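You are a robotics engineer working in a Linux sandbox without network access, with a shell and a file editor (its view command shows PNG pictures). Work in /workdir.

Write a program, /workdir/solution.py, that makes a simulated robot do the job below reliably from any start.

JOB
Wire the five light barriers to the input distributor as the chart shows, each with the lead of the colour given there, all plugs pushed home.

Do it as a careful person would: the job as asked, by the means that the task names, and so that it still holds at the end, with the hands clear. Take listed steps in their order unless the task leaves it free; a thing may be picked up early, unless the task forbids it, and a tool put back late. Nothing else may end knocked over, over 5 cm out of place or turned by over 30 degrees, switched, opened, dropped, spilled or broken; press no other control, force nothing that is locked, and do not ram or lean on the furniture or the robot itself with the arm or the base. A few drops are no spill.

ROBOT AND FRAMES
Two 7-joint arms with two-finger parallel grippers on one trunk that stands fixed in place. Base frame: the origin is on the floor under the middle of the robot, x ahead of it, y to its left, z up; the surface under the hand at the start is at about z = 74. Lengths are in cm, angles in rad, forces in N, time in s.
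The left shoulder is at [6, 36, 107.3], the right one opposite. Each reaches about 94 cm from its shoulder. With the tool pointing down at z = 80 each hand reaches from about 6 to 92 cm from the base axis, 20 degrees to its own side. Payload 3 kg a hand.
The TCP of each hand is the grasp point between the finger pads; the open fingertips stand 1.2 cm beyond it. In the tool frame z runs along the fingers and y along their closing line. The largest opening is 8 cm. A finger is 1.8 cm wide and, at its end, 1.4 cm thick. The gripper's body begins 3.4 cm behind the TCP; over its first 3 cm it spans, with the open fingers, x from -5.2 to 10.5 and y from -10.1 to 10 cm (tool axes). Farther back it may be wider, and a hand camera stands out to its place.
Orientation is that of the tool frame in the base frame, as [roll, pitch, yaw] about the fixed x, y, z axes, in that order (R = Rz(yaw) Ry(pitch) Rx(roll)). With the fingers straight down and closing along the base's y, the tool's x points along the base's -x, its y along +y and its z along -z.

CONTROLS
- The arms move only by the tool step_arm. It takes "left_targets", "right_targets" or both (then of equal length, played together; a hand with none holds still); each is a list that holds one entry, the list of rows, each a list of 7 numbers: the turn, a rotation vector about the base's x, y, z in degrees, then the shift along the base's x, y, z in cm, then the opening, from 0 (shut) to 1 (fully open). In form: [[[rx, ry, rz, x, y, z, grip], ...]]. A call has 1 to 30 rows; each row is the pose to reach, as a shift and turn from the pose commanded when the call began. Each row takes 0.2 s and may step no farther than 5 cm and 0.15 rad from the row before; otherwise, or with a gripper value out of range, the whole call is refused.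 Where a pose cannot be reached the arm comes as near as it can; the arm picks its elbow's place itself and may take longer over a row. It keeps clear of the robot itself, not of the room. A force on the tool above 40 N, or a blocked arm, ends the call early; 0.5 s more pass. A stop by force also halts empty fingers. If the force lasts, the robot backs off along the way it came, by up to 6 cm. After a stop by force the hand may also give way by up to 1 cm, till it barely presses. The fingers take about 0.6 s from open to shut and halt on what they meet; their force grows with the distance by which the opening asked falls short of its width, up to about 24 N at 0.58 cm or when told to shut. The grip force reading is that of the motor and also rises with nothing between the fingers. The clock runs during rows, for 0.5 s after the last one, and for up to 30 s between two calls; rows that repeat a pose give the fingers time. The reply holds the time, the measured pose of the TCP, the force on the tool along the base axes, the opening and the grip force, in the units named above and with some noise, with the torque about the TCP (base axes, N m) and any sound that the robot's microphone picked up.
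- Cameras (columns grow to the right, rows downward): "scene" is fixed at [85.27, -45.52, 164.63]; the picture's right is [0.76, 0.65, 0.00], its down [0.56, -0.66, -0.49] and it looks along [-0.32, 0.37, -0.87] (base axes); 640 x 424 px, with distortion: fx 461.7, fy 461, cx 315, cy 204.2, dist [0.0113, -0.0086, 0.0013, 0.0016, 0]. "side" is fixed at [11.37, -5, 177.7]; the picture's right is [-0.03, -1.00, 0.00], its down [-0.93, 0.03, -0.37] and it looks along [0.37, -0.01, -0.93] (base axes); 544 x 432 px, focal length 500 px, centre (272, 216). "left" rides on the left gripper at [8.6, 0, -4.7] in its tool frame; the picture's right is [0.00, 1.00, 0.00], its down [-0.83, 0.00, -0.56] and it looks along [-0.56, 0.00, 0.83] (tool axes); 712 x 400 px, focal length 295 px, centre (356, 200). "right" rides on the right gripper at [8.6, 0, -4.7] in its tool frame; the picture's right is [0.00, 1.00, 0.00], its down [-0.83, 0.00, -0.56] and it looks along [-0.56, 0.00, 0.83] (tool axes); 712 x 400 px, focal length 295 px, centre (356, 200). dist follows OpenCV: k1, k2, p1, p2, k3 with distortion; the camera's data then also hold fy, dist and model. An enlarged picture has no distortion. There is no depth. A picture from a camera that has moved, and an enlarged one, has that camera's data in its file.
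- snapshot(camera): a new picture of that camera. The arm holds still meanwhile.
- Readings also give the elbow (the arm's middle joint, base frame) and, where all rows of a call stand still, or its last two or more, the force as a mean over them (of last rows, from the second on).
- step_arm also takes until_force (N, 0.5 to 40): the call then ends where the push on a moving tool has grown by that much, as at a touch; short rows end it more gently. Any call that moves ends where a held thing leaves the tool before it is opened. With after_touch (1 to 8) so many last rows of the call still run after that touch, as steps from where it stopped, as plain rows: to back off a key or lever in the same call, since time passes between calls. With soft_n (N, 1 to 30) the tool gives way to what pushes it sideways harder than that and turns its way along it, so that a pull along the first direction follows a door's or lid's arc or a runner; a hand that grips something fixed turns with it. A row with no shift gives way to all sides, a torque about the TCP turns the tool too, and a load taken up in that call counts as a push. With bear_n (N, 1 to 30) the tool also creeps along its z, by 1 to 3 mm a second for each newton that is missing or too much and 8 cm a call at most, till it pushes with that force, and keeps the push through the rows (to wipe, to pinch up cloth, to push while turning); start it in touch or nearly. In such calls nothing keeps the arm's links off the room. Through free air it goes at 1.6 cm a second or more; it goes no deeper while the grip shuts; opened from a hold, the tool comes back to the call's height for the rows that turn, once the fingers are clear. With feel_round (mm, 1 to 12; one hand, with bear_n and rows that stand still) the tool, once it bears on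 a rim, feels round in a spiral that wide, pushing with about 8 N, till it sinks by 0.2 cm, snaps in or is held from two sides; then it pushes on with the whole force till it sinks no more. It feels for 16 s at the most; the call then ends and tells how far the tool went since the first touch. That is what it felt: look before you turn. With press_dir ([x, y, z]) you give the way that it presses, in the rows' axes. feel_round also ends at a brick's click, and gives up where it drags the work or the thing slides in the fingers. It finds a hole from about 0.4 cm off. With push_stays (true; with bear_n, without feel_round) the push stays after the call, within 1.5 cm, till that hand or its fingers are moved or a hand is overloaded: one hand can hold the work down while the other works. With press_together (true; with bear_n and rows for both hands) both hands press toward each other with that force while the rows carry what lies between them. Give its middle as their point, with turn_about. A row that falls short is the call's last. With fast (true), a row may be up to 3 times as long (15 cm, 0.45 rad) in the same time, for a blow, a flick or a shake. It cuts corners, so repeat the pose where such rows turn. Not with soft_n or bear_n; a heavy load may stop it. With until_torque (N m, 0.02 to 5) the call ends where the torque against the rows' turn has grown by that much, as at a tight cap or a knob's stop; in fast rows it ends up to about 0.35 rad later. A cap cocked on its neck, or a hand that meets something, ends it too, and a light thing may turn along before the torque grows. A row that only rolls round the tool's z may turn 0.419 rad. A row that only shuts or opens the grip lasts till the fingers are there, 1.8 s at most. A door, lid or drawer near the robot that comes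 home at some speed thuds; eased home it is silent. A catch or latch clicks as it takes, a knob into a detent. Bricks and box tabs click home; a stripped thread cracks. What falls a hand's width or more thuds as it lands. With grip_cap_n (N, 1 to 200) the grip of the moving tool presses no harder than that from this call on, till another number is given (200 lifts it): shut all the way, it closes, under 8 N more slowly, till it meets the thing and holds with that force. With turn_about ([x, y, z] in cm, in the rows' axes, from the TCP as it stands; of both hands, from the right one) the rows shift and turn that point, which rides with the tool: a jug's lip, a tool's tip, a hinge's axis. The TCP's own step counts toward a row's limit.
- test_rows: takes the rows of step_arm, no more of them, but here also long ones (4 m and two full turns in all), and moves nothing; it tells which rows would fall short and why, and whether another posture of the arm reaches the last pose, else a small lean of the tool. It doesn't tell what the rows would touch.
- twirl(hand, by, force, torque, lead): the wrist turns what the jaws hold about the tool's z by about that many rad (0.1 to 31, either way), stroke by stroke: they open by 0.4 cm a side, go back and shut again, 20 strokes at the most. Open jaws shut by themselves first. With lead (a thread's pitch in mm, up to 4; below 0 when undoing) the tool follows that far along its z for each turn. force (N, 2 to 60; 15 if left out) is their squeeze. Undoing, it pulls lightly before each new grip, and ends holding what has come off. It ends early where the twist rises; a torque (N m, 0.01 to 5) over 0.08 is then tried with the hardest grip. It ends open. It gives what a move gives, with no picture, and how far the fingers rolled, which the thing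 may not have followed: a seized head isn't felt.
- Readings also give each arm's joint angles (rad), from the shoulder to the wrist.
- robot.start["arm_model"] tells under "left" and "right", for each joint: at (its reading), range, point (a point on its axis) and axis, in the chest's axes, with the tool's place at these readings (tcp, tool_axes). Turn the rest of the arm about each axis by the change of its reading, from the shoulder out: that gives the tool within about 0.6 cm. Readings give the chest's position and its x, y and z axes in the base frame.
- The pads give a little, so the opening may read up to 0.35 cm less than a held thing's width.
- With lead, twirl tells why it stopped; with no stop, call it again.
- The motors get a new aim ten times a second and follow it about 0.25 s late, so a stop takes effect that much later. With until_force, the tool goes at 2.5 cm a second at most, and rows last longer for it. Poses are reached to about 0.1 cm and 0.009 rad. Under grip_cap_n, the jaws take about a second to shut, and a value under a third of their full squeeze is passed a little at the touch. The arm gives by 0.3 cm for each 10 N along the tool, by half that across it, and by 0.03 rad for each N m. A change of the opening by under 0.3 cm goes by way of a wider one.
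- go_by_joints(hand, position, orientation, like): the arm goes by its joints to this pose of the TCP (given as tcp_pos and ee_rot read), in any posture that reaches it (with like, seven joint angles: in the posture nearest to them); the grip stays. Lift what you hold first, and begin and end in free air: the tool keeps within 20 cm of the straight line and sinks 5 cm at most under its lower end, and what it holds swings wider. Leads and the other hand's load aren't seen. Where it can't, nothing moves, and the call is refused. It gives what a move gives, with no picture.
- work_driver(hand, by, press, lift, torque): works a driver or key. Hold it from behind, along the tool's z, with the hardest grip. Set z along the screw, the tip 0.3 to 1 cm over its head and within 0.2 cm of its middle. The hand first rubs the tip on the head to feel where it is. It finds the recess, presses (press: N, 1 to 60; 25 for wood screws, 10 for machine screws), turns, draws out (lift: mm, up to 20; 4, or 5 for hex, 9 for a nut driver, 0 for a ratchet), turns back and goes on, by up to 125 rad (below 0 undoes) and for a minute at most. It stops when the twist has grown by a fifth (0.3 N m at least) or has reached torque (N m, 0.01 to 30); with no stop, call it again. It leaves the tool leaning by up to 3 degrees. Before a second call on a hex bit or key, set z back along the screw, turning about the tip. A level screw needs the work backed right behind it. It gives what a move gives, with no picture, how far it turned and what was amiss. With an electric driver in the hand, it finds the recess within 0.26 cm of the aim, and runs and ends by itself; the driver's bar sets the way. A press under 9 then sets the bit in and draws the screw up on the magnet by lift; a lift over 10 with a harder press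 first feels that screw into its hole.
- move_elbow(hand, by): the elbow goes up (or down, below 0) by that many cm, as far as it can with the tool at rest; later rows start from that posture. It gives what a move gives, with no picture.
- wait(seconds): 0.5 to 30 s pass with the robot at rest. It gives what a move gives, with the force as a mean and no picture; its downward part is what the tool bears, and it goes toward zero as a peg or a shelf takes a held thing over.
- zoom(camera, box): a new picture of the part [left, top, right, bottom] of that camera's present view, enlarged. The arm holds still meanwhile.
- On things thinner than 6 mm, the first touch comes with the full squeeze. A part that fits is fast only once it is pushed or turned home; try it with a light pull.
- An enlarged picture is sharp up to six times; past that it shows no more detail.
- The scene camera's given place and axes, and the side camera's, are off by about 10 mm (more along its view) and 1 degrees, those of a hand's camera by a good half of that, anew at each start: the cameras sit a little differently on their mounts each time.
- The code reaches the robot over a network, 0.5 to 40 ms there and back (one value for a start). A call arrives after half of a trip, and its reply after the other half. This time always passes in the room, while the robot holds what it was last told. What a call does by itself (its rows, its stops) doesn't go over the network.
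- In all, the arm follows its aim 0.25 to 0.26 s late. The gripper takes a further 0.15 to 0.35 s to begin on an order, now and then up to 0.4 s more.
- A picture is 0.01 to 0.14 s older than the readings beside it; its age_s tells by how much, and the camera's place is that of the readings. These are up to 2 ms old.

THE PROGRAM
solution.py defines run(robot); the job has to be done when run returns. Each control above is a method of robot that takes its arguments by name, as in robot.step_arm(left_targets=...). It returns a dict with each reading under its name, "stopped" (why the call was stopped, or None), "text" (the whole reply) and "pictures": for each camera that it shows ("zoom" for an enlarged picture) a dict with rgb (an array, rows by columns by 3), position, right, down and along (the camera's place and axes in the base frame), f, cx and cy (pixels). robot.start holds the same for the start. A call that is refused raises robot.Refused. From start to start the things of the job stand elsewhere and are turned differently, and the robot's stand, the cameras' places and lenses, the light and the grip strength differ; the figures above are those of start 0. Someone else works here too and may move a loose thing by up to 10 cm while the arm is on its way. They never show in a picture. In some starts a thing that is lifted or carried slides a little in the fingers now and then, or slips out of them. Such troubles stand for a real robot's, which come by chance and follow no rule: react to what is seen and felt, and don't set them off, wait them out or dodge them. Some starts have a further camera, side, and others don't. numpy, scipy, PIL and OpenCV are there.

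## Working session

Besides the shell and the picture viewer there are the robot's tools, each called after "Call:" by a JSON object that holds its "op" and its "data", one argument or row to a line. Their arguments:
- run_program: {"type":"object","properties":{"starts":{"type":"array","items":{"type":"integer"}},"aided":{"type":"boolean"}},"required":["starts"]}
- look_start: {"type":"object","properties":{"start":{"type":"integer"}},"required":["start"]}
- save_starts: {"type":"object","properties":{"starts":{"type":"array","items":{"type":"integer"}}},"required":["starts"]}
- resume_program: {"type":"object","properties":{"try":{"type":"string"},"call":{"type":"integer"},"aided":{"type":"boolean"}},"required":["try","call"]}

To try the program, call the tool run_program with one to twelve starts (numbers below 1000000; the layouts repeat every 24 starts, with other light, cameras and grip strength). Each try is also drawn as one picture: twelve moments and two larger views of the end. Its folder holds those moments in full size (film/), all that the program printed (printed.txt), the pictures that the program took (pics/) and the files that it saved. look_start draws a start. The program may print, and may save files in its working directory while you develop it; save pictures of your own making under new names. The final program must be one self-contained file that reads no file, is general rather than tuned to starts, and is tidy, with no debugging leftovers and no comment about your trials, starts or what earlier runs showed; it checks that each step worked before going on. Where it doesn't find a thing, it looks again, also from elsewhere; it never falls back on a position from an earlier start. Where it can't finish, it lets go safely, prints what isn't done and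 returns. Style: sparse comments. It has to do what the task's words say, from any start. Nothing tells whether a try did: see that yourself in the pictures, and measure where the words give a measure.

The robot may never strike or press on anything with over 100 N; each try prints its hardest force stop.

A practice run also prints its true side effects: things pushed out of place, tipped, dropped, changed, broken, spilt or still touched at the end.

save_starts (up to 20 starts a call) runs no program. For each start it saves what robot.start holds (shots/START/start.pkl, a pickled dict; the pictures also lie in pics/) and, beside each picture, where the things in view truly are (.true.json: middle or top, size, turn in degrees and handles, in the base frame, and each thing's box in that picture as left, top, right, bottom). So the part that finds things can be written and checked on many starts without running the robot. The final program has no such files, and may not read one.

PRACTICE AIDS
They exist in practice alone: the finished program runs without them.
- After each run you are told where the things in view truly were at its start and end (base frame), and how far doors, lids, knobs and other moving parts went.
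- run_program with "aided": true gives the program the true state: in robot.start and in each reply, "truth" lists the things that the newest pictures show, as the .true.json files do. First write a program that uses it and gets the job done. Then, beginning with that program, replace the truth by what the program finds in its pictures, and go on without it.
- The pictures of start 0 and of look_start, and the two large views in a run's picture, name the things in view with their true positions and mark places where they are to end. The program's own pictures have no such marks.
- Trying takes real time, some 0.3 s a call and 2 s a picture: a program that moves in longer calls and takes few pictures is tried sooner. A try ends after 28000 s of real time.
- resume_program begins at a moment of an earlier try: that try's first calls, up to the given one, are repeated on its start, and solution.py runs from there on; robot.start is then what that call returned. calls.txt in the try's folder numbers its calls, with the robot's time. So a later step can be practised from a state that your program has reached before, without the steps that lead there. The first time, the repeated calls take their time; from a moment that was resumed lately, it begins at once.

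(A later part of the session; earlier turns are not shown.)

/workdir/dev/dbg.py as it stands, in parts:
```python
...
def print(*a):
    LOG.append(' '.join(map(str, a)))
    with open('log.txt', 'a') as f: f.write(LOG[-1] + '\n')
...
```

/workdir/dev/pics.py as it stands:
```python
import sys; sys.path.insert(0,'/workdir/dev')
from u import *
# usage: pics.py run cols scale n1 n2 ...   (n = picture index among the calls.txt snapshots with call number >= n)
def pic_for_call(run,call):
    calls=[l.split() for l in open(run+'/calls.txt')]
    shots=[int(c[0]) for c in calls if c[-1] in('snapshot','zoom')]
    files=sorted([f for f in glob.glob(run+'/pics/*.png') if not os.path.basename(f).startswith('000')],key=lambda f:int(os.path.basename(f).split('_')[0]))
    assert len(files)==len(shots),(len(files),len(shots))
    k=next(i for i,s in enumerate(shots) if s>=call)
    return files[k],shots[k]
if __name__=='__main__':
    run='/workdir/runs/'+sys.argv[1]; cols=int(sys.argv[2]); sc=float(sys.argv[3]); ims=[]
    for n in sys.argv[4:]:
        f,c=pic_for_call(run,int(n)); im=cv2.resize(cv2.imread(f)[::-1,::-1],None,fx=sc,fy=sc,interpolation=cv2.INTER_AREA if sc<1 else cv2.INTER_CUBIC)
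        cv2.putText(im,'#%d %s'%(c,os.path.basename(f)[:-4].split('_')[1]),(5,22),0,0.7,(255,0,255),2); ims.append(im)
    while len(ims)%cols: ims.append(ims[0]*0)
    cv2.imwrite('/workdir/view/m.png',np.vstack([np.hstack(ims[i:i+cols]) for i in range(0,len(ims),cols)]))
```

View /workdir/view/a.png

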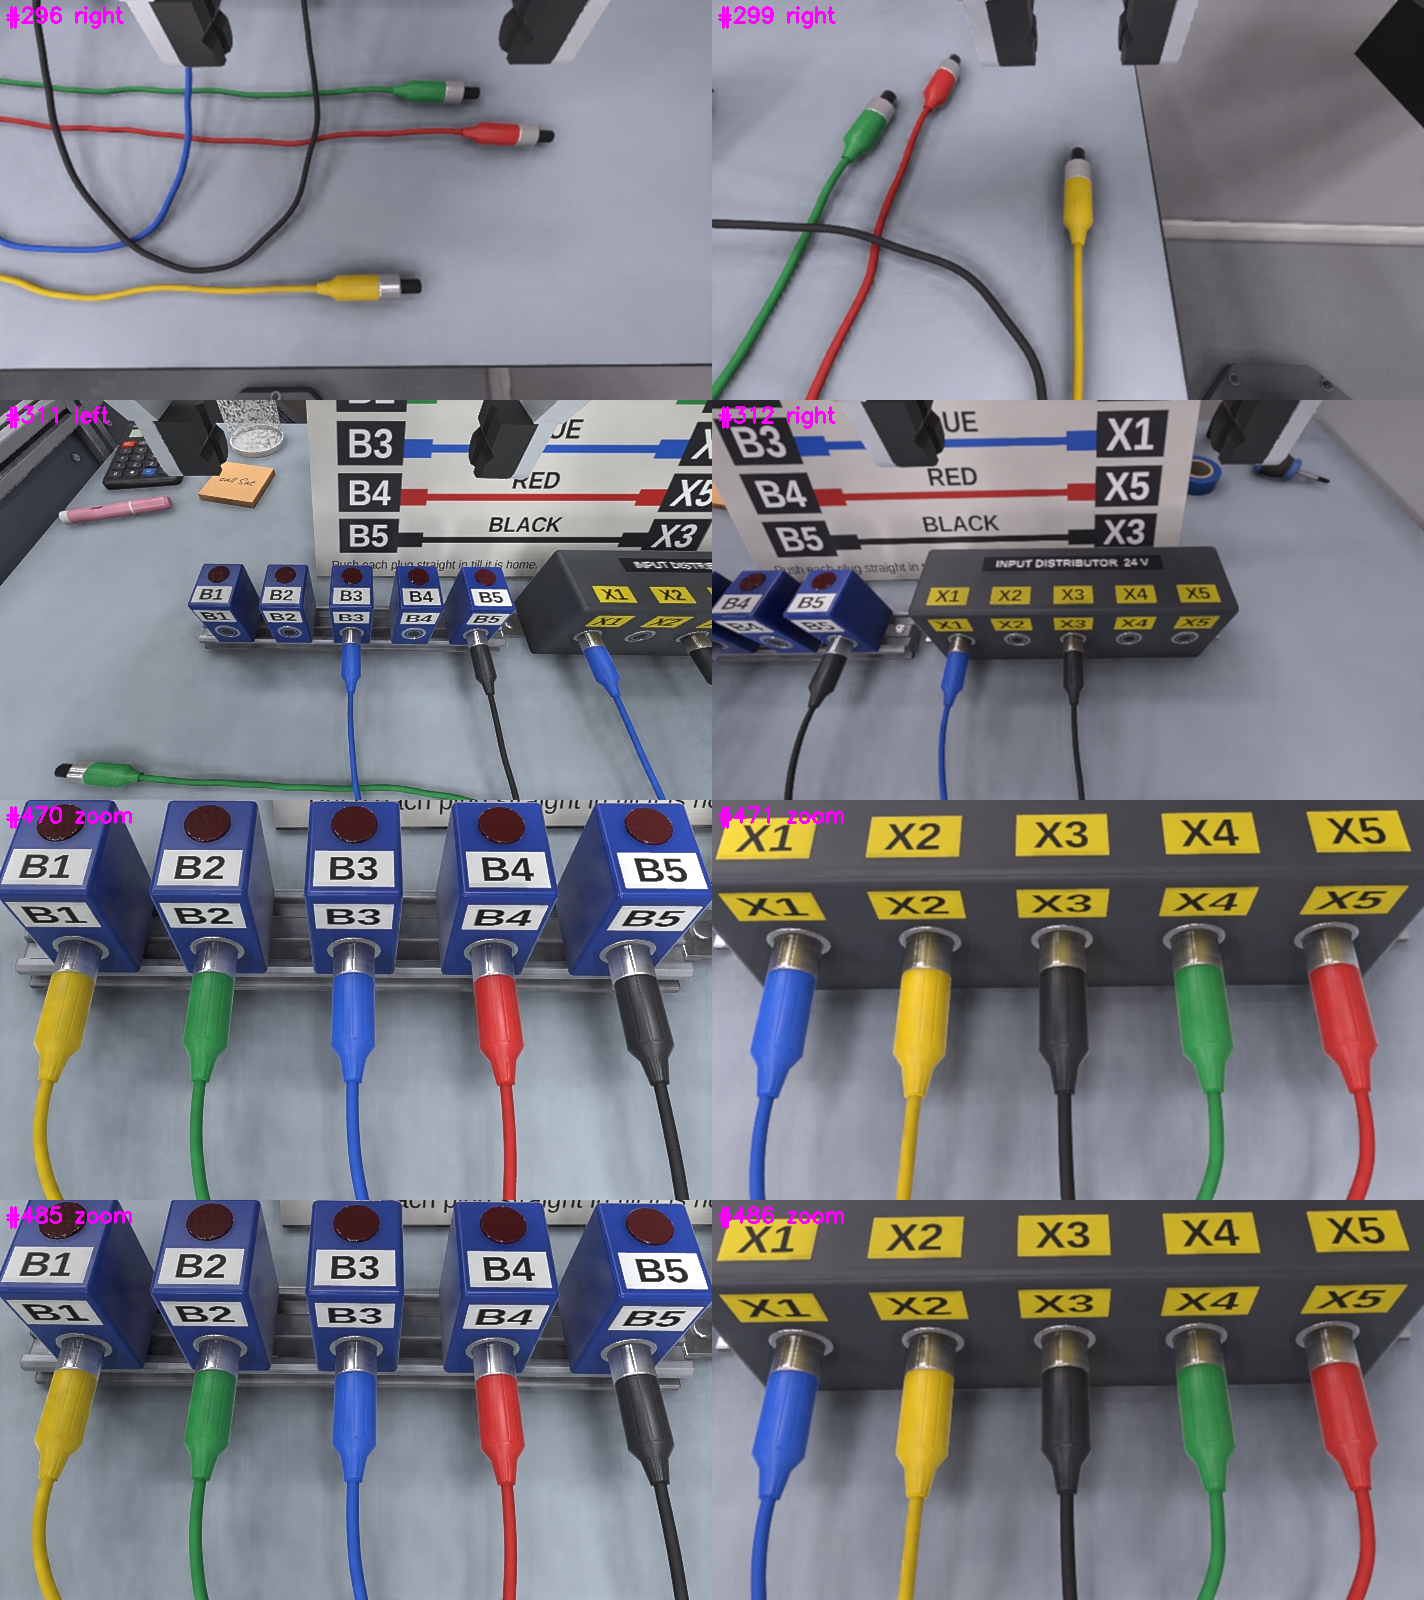

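View /workdir/view/b.png

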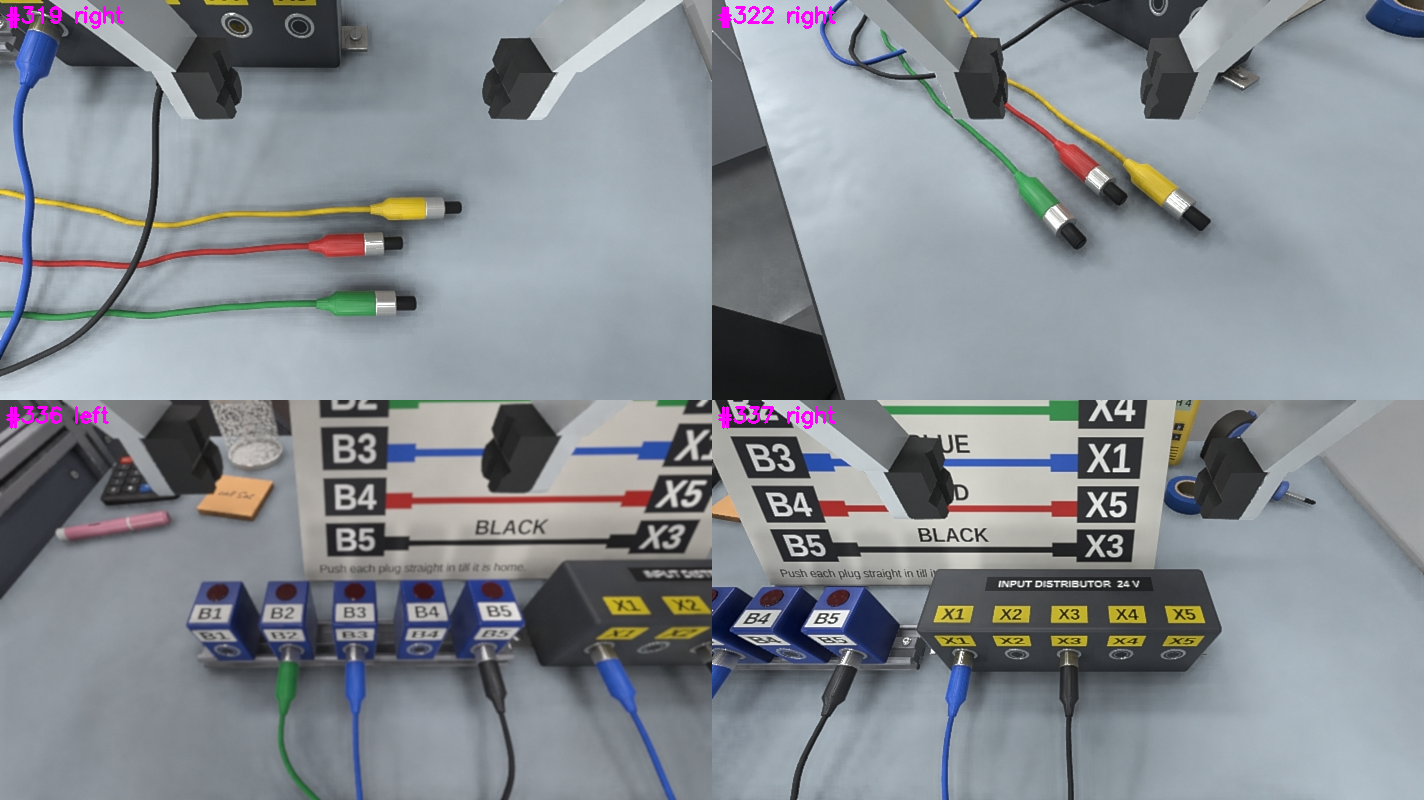

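View /workdir/view/c.png

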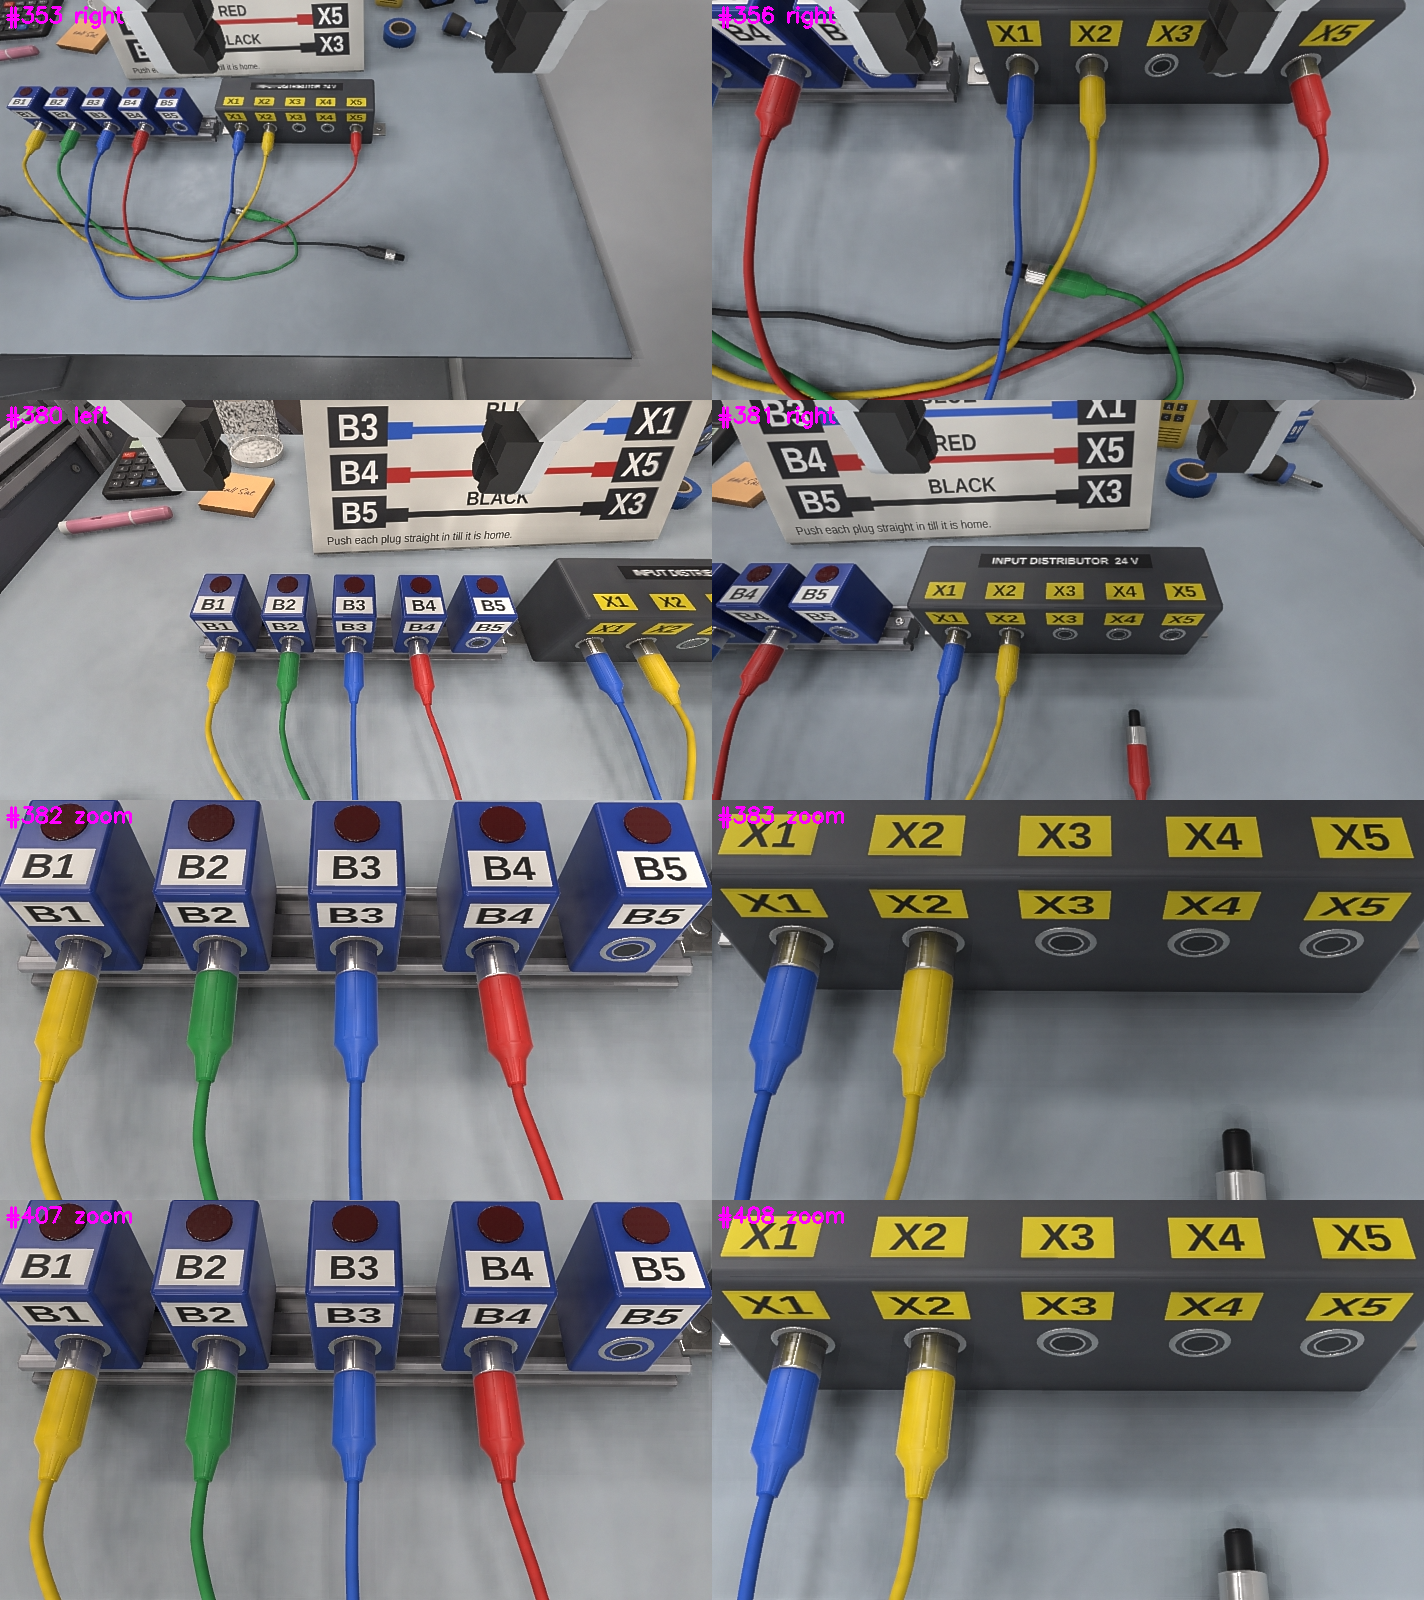

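```bash
cd /workdir; python3 - <<'E'
c=[l.split() for l in open('runs/034_start134/calls.txt')]
sn=[int(x[0]) for x in c if x[-1]=='snapshot']
print([k+1 for k in sn if k+1 in sn and k>28])
E
grep -n "^def \|^class " solution.py | sed -n 60,120p; sed -n '/^def possible_steps/,/^class Job/p' solution.py
```

```text
[31, 51, 73, 113, 147, 153, 178, 202, 223, 248, 272, 299, 327, 353, 381, 386, 391, 406, 412, 435, 461, 486, 516, 542]
1049:def seated_course(socket, partner):
1063:def seating_cost(layout, grasp, socket):
1084:class Step:
1093:def share_out(layout, sockets):
1106:def freeing_steps(layout, plug, taker):
1129:def unplugging_steps(layout, plug):
1139:def tidying_steps(layout, grasp):
1151:def possible_steps(layout, sockets, handled):
1172:class Mishap(Exception):
1176:class ArmModel:
1221:class Arms:
1336:def viewing_pose(point, distance, *angles):
1354:class Job:
1772:def run(robot):
def possible_steps(layout, sockets, handled):
    """The steps that could come next; `sockets[colour][hand]` is where that hand has a plug to put."""
    takers = share_out(layout, sockets)
    grasps = {plug: plug_grasp(layout, hand, plug, sockets[plug.colour][hand]) for plug, hand in takers.items()}
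    ready = [plug for plug, grasp in grasps.items() if grasp and not grasp.tangled]
    for plug, hand in takers.items():
        partner, socket = layout.other_end(plug), sockets[plug.colour][hand]
        failures = sum(flat_distance(plug.middle, pose.place) < 3 for pose in layout.spoilt)
        doubtful = layout.on_a_cable(plug) or failures > 1
        if plug in ready:
            cost = seating_cost(layout, grasps[plug], socket) + 8 * doubtful
            yield Step(cost + 10 * (partner in takers and partner not in ready), grasps[plug], socket)
            if partner in ready and not layout.seated and plug.colour not in handled:
                yield from tidying_steps(layout, grasps[plug])
        if plug not in ready or doubtful:
            yield from freeing_steps(layout, plug, hand)
            yield from unplugging_steps(layout, plug)


# ---------------------------------------------------------------- arms

class Mishap(Exception):
    """A step didn't work."""


class ArmModel:
    """Foretells the postures of an arm, which follows its tool with the least motion of its joints."""

    def __init__(self, hand, start):
        self.side, self.chest = SIDE[hand], np.array(start['chest position'])
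        self.at, self.limits, self.points, self.axes, self.tcp = (
            np.array(start['arm_model'][hand][name]) for name in ('at', 'range', 'point', 'axis', 'tcp'))

    def elbow_and_jacobian(self, joints):
        turned, shift, lines = np.eye(3), self.chest, []
        turns = Rotation.from_rotvec(self.axes * (joints - self.at)[:, None]).as_matrix()
        for point, axis, rotation in zip(self.points, self.axes, turns):
            lines.append((turned @ point + shift, turned @ axis))
            turned, shift = turned @ rotation, shift + turned @ (point - rotation @ point)
        points, axes = np.swapaxes(lines, 0, 1)
        return points[3], np.vstack([np.cross(axes, turned @ self.tcp + shift - points).T, axes.T])

    def excess(self, joints, poses, bench):
        """By how many cm at most the elbow leaves the room between trunk and walls, or a joint its range."""
        worst = -np.inf
        for here, there in zip(poses, poses[1:] + poses[-1:]):
            elbow, jacobian = self.elbow_and_jacobian(joints)
            inward, leftward, _ = bench.local(elbow)
            outward = min(self.side * leftward - 38.5, max(self.side * elbow[1] - 39, inward + 52))
            overturn = np.max([self.limits[:, 0] - joints, joints - self.limits[:, 1]])
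            worst = max(worst, outward, 12 - self.side * elbow[1], 30 * overturn, 8 * (abs(joints[2]) - 0.8))
            turning = Rotation.from_matrix(there.axes @ here.axes.T).as_rotvec()
            joints = joints + np.linalg.pinv(jacobian) @ [*(there.place - here.place), *turning]
        return worst

    def better_posture(self, joints, poses, bench):
        """The posture from which to set out along the poses; None if the present one will do."""
        if self.excess(joints, poses, bench) < 0:
            return None
        choices = [(max(self.excess(joints, poses, bench), 0) - 0.5, None)]
        for sign in (-1, 1):
            posture = joints
            for count in range(1, 19):
                swivel = np.linalg.svd(self.elbow_and_jacobian(posture)[1])[2][-1]
                posture = posture + 0.08 * sign * np.sign(swivel[2] - swivel[0]) * swivel
                if count % 3 == 0:
                    choices.append((max(self.excess(posture, poses, bench), -2.5) + 0.05 * count, posture))
        return min(choices, key=lambda choice: choice[0])[1]


class Arms:
    """Moves the hands to poses in the base frame and takes calibrated pictures."""

    def __init__(self, robot):
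        self.robot = robot
        self.reply = robot.start
        self.grip = {hand: min(1.0, robot.start[hand + '_grip_width'] / MAX_OPENING) for hand in HANDS}
        self.yaws = dict.fromkeys(HANDS, 0.0)
        self.mounts = {hand: np.zeros(6) for hand in HANDS}
        self.models = {hand: ArmModel(hand, robot.start) for hand in HANDS}
        self.sounds = set()
        self.bench = None

    def pose(self, hand):
        axes = Rotation.from_euler('xyz', self.reply[hand + '_ee_rot']).as_matrix()
        yaw, pitch, roll = Rotation.from_matrix(axes @ FINGERS_DOWN).as_euler('ZYX', degrees=True)
        return Pose(self.reply[hand + '_tcp_pos'], self.yaws[hand] + wrap(yaw - self.yaws[hand]), pitch, roll)

    def opening(self, hand):
        return self.reply[hand + '_grip_width']

    def listen(self, reply):
        for line in reply['text'].splitlines():
            if line.startswith('heard'):
                self.sounds.update(re.findall('[a-z]+', line))
        return reply

    def send(self, rows, **options):
        self.reply = self.listen(self.robot.step_arm(**{hand + '_targets': [rows[hand]] for hand in rows}, **options))
        self.yaws = {hand: self.pose(hand).angles[0] for hand in HANDS}
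        return self.reply['stopped']

    def tuck_in(self, hand, poses):
        """Swivels the elbow beforehand if it would swing out toward the walls along these poses."""
        if self.bench is None or poses[0].place[2] < TABLE + 9:
            return
        posture = self.models[hand].better_posture(np.array(self.reply[hand + '_joint angles']), poses, self.bench)
        if posture is not None:
            with contextlib.suppress(self.robot.Refused):
                self.reply = self.listen(self.robot.go_by_joints(
                    hand=hand, position=self.reply[hand + '_tcp_pos'], orientation=self.reply[hand + '_ee_rot'],
                    like=posture.tolist()))

    def waypoints(self, hand, goals, step):
        poses = [self.pose(hand)]
        for goal in goals:
            last = poses[-1]
            count = math.ceil(max(1, math.dist(goal.place, last.place) / step,
                                  np.linalg.norm(goal.angles - last.angles) / 7.2))
            poses += [last.toward(goal, part) for part in np.arange(1, count + 1) / count]
        return poses

    def move_both(self, paths, step=4.0, rest=0, **options):
        """Takes each hand through its list of poses, both in the same time; returns why they stopped, if they did."""
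        for hand, goals in paths.items():
            self.tuck_in(hand, self.waypoints(hand, goals, 5.0))
        plans = {hand: self.waypoints(hand, goals, step) for hand, goals in paths.items()}
        count = max(map(len, plans.values()))
        for hand, poses in plans.items():
            plans[hand] = [poses[int(at)].toward(poses[math.ceil(at)], at % 1)
                           for at in np.linspace(0, len(poses) - 1, count)] + poses[-1:] * rest
        for first in range(0, count + rest - 1, 22):
            rows = {hand: [[*Rotation.from_matrix(pose.axes @ poses[first].axes.T).as_rotvec(degrees=True).tolist(),
                            *(pose.place - poses[first].place).tolist(), self.grip[hand]]
                           for pose in poses[first + 1:first + 23]] for hand, poses in plans.items()}
            if self.send(rows, **options):
                break
        return self.reply['stopped']

    def move(self, hand, *goals, **options):
        return self.move_both({hand: goals}, **options)

    def miss(self, hand, goal):
        """How far the hand is from a pose, a degree counting as 0.1 cm."""
        pose = self.pose(hand)
        return max(math.dist(pose.place, goal.place), 0.1 * np.abs(pose.angles - goal.angles).max())

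    def reach(self, hand, *goals, within=1.0, **options):
        """Moves, and corrects what is left of the way; raises Mishap if the hand doesn't get there."""
        stopped = self.move(hand, *goals, **options)
        for _ in range(3):
            if stopped or self.miss(hand, goals[-1]) < within:
                break
            stopped = self.move(hand, goals[-1])
        if stopped or self.miss(hand, goals[-1]) > within + 0.3:
            raise Mishap(stopped or f'the {hand} hand fell short')

    def set_opening(self, hand, opening):
        self.grip[hand] = opening / MAX_OPENING
        self.stay(hand, 1)

    def open_slowly(self, hand, opening, **options):
        grips = np.linspace(self.grip[hand], opening / MAX_OPENING, 7)[1:].tolist()
        self.grip[hand] = grips[-1]
        self.send({hand: [[0, 0, 0, 0, 0, 0, grip] for grip in grips]}, **options)

    def stay(self, hand, rows, **options):
        return self.send({hand: [[0, 0, 0, 0, 0, 0, self.grip[hand]]] * rows}, **options)

    def look(self, hand):
        pose, inner = self.pose(hand), self.opening(hand) / 2 - 0.15
        pads = [box_corners(pose.place, pose.axes, (-1.2, 1.2), (side * inner, side * (inner + 2)), (-2, 1.45))
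                for side in (-1, 1)]
        return View(self.listen(self.robot.snapshot(camera=hand))['pictures'][hand], self.mounts[hand], pads)

    def look_closely(self, hand, view, points):
        """An enlarged picture of the part of `view` that holds the points."""
        height, width = view.rgb.shape[:2]
        uv = view.project(np.reshape(points, (-1, 3)))
        size = np.array([width, height]) * np.clip((np.ptp(uv, axis=0) / [width, height]).max(), 1 / 6, 1)
        corner = np.clip((uv.min(0) + uv.max(0) - size) / 2, 0, [width, height] - size)
        box = [int(v) for v in (*corner, *(corner + size))]
        return View(self.robot.zoom(camera=hand, box=box)['pictures']['zoom'], self.mounts[hand])


def viewing_pose(point, distance, *angles):
    """The hand's pose, at these angles, from which its camera sees the point at that distance."""
    gaze = np.array([-math.sin(math.radians(CAMERA_TILT + 4)), 0, math.cos(math.radians(CAMERA_TILT + 4))])
    return Pose(point - tool_axes(angles) @ (CAMERA_PLACE + distance * gaze), *angles)


# ---------------------------------------------------------------- the job

TRAVEL_HEIGHT = 10.0
# The gap that a plug at home may seem to have: at the first look, and after it was pressed in once or twice.
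HOME_GAPS = (0.09, 0.12, 0.16)
MOST_STEPS = 60
# Yaw, pitch, roll and distance of the views from which the sockets and the cameras' mounts are measured.
MEASURING_VIEWS = ((0, -15, 0, 30), (28, -8, 0, 23), (0, 0, 16, 22), (-28, -8, 0, 23), (0, 4, -16, 22), (0, -15, 0, 20))
# Inward, outward, height and pitch of the hands for a look at the leads; later ones are for a second look.
SURVEY_VIEWS = ((-20, 22, 34, 10), (-17, 30, 27, 18), (-22, 15, 28, 4))


class Job:
```

```bash
cd /workdir; python3 dev/pics.py 034_start134 3 0.85 31 51 73 113 153 178 202 223 248 272 299 327 353 412 435; sed -n 1000,1150p solution.py
```

```text
def plan_sliding(layout, grasp, taker):
    """The pose to which the held plug is best slid along the table, out from among the cables."""
    plug, bench = grasp.plug, layout.bench
    bearings, lengths = combinations(range(0, 360, 20), np.arange(1.5, 12, 1.5)).T
    points = plug.middle + lengths[:, None] * heading(bearings)
    turns = np.full(len(points), plug.yaw)
    places, yaws, costs = laying_poses(layout, grasp, points, turns)
    blocked = (layout.heights(plug)[bench.index(points + 3.5 * plug.direction)] > 0) * 50
    costs = np.maximum.accumulate((costs + blocked).reshape(18, -1), axis=1).ravel()
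    arches = bench.cells[layout.aloft > 0.4]
    if len(arches):
        dragged = (distance_to(points, arches[::4]) < 1.5).reshape(18, -1).cumsum(axis=1).ravel()
        costs += 0.25 * dragged * lengths
    costs += taking_costs(layout, plug.colour, points, turns, taker)
    costs += 0.15 * beyond(lengths, 5) + 0.5 * beyond(4, lengths)
    best = costs.argmin()
    return Pose(places[best], yaws[best], grasp.pitch, grasp.roll)


Tow = collections.namedtuple('Tow', 'start end plug cost')


def plan_tow(layout, grasp, plug, length, taker):
    """Two places for the hand, between which it drags the plug into the open, and where that then lies."""
    def tethered(places):
        return anchor in layout.seated and np.linalg.norm(places - anchor.at(PLUG_LENGTH), axis=1) > slack

    bench, hand, anchor, slack = layout.bench, grasp.hand, layout.other_end(plug), CABLE_LENGTH - length - 1
    spots = combinations(np.arange(-27, -12, 1.5), SIDE[hand] * np.arange(-8, 39, 2),
                         (7 if layout.seated else 4, 9, 13, 20, 28, 36))
    ends, heights = bench.world(spots), spots[:, 2]
    reach, distance = leash_reach(length, heights), flat_distance(ends, plug.middle)
    toward = unit((plug.middle - ends) * [1, 1, 0])
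    rests = ends * [1, 1, 0] + reach[:, None] * toward + plug.middle[2] * UP
    costs = (taking_costs(layout, plug.colour, rests, yaw_of(toward), taker) + 0.03 * (distance - reach)
             + (0.08 if layout.lying_over(plug.colour) or layout.seated else 0.03) * heights
             + 0.5 * crampedness(bench, rests + 2 * toward) + arm_strain(hand, ends, 0 * ends)[0])
    if not grasp.on_cable:
        costs[(heights < 20) | (SIDE[hand] * (spots[:, 1] - bench.local(rests)[:, 1]) < 28)] = np.inf
    costs[tethered(ends) | (distance < reach + 5) | (heights ** 2 + 32 * heights > length ** 2)] = np.inf
    best = costs.argmin()
    if costs[best] == np.inf:
        return None
    way = ends[best] + np.outer(np.linspace(distance[best] - reach[best] + 2, 0, 20), toward[best])
    start = way[np.argmin(tethered(way) | (bench.local(way)[:, 0] < -BENCH_DEPTH))]
    return Tow(start, ends[best], Plug(plug.colour, rests[best] + 3.5 * toward[best], toward[best]), costs[best])


def seated_course(socket, partner):
    """Roughly how a cable will lie from that socket to its other plug, which it may have to drag along."""
    share = np.linspace(0, 1, 30)[:, None]
    start, end = socket.at(PLUG_LENGTH), partner.at(PLUG_LENGTH)
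    for slack in np.arange(-30, 30):
        tail = end + beyond(-slack, 0) * unit(start - 12 * socket.direction - end)
        handle = 10 + beyond(slack, 0)
        course = ((1 - share) ** 3 * start + 3 * (1 - share) ** 2 * share * (start - handle * socket.direction)
                  + 3 * (1 - share) * share ** 2 * (tail - handle * partner.direction) + share ** 3 * tail)
        if slack > -20 and flat_distance(course[1:], course[:-1]).sum() > CABLE_LENGTH - 2:
            break
    return course


def seating_cost(layout, grasp, socket):
    """Low for a lead that lies on top and in front, high where its cable would come to lie on other plugs."""
    plug, bench, partner = grasp.plug, layout.bench, layout.other_end(grasp.plug)
    inward = bench.local(plug.middle)[0]
    cost = 16 + 0.15 * inward - 0.3 * exposure(bench, plug.middle) + 0.3 * grasp.cost
    cost -= 2 if partner in layout.seated else 2 * beyond(-inward, 26.5)
    cost += sum(1.5 if set(layout.ends(other)) & set(layout.seated) else 4 for other in layout.lying_over(plug.colour))
    course = seated_course(socket, partner or plug)
    way = np.linspace(plug.middle, socket.at(14), 20)
    for other in layout.loose:
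        if other.colour != plug.colour:
            cost += 1.6 * beyond(5, distance_to(other.at(2.5), course[:21]))
            cost += 0.4 * beyond(4, distance_to(other.middle, way))
    drag = flat_distance(course[-1], partner.at(PLUG_LENGTH)) if partner in layout.loose else 0
    if drag > 1:
        rest = course[-1] + 3 * partner.direction
        cost += 0.25 * drag + 3 * min(drag, crampedness(bench, rest))
        cost += 1.5 * beyond(3, layout.room[plug.colour][bench.index(rest)])
    return cost


class Step:
    """One trip of a hand: it seats the plug that it takes, lays or slides it to a pose, or tows the other end."""

    def __init__(self, cost, grasp, socket=None, pose=None, tow=None):
        self.cost, self.grasp, self.socket, self.pose, self.tow = cost, grasp, socket, pose, tow
        kind = 'seat' if socket else 'lay' if pose else 'pull' if grasp.on_cable else 'spread'
        self.key = (grasp.plug.colour, grasp.hand, kind)


def share_out(layout, sockets):
    """The hand that is to seat each loose plug."""
    takers = {}
    for colour in layout.unfinished():
        plugs = sorted((plug for plug in layout.ends(colour) if plug not in layout.seated),
                       key=lambda plug: -plug.middle[1])
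        hands = [hand for hand in HANDS if sockets[colour][hand] not in layout.seated]
        if len(plugs) == 1 and len(hands) == 2:
            hands = [layout.bench.hand_for(plugs[0].middle)]
        takers.update(zip(plugs, hands))
    return takers


def freeing_steps(layout, plug, taker):
    """Steps that bring a plug to where it can be taken: by itself, by the lead's other plug or by the cable."""
    partner, over = layout.other_end(plug), layout.lying_over(plug.colour)
    cost = 2 + 2 * len(over) + (0 if crampedness(layout.bench, plug.middle) > 1 else 16 if over else 4)
    grasps = [grasp for hand in HANDS if (grasp := plug_grasp(layout, hand, plug))]
    grasp = min(grasps, key=lambda grasp: grasp.cost + 3 * (grasp.hand != taker), default=None)
    if grasp and grasp.tangled:
        yield Step(cost + 0.5 * grasp.cost, grasp, pose=plan_sliding(layout, grasp, taker))
    elif grasp:
        pose, badness = plan_laying(layout, grasp, partner, taker)
        yield Step(cost + 0.5 * grasp.cost + 0.3 * badness, grasp, pose=pose)
    cost += 6 * bool(layout.seated)
    grasp = partner in layout.loose and plug_grasp(layout, other_hand(taker), partner)
    tow = grasp and not grasp.tangled and plan_tow(layout, grasp, plug, LEAD_SPAN + 4.2 - grasp.along, taker)
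    if tow:
        yield Step(cost + 1 + 0.5 * grasp.cost + 0.3 * tow.cost, grasp, tow=tow)
    for puller in HANDS:
        grasp, length = cable_grasp(layout, puller, plug) or (None, None)
        tow = grasp and not grasp.tangled and plan_tow(layout, grasp, plug, length + PLUG_LENGTH - 3.5, taker)
        if tow:
            yield Step(cost + 5 + 0.5 * grasp.cost + 0.3 * tow.cost, grasp, tow=tow)


def unplugging_steps(layout, plug):
    """Steps that, as a last resort, take a plugged-in lead off the plug that it covers."""
    for socket in layout.seated:
        gap = distance_to(plug.at(3), layout.course_from(socket)[:int(ARCH_LENGTH / CELL)])
        if gap < 3.5 and socket.colour != plug.colour:
            grasp = seated_grasp(socket.hand, socket)
            pose, badness = plan_laying(layout, grasp, layout.other_end(socket), socket.hand)
            yield Step(20 + gap + 0.3 * badness + 16 * (crampedness(layout.bench, plug.middle) <= 1), grasp, pose=pose)


def tidying_steps(layout, grasp):
    """A pull at the plug that gets its lead out of the way of the cables to come, if that is worth it."""
    plug, partner = grasp.plug, layout.other_end(grasp.plug)
    now = sum(resting_costs(layout, end.colour, end.middle[None], np.array([end.yaw]), hand)[0]
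              for end, hand in ((plug, grasp.hand), (partner, other_hand(grasp.hand))))
    now += stretch_costs(layout, plug.colour, partner.middle[None], plug.middle[None])[0]
    pose, badness = plan_laying(layout, grasp, partner, grasp.hand)
    gain = now - badness - 0.3 * grasp.cost
    if gain > 1.5:
        yield Step(max(4 - 0.5 * gain, 1) + 2.5 * len(layout.lying_over(plug.colour)), grasp, pose=pose)
```

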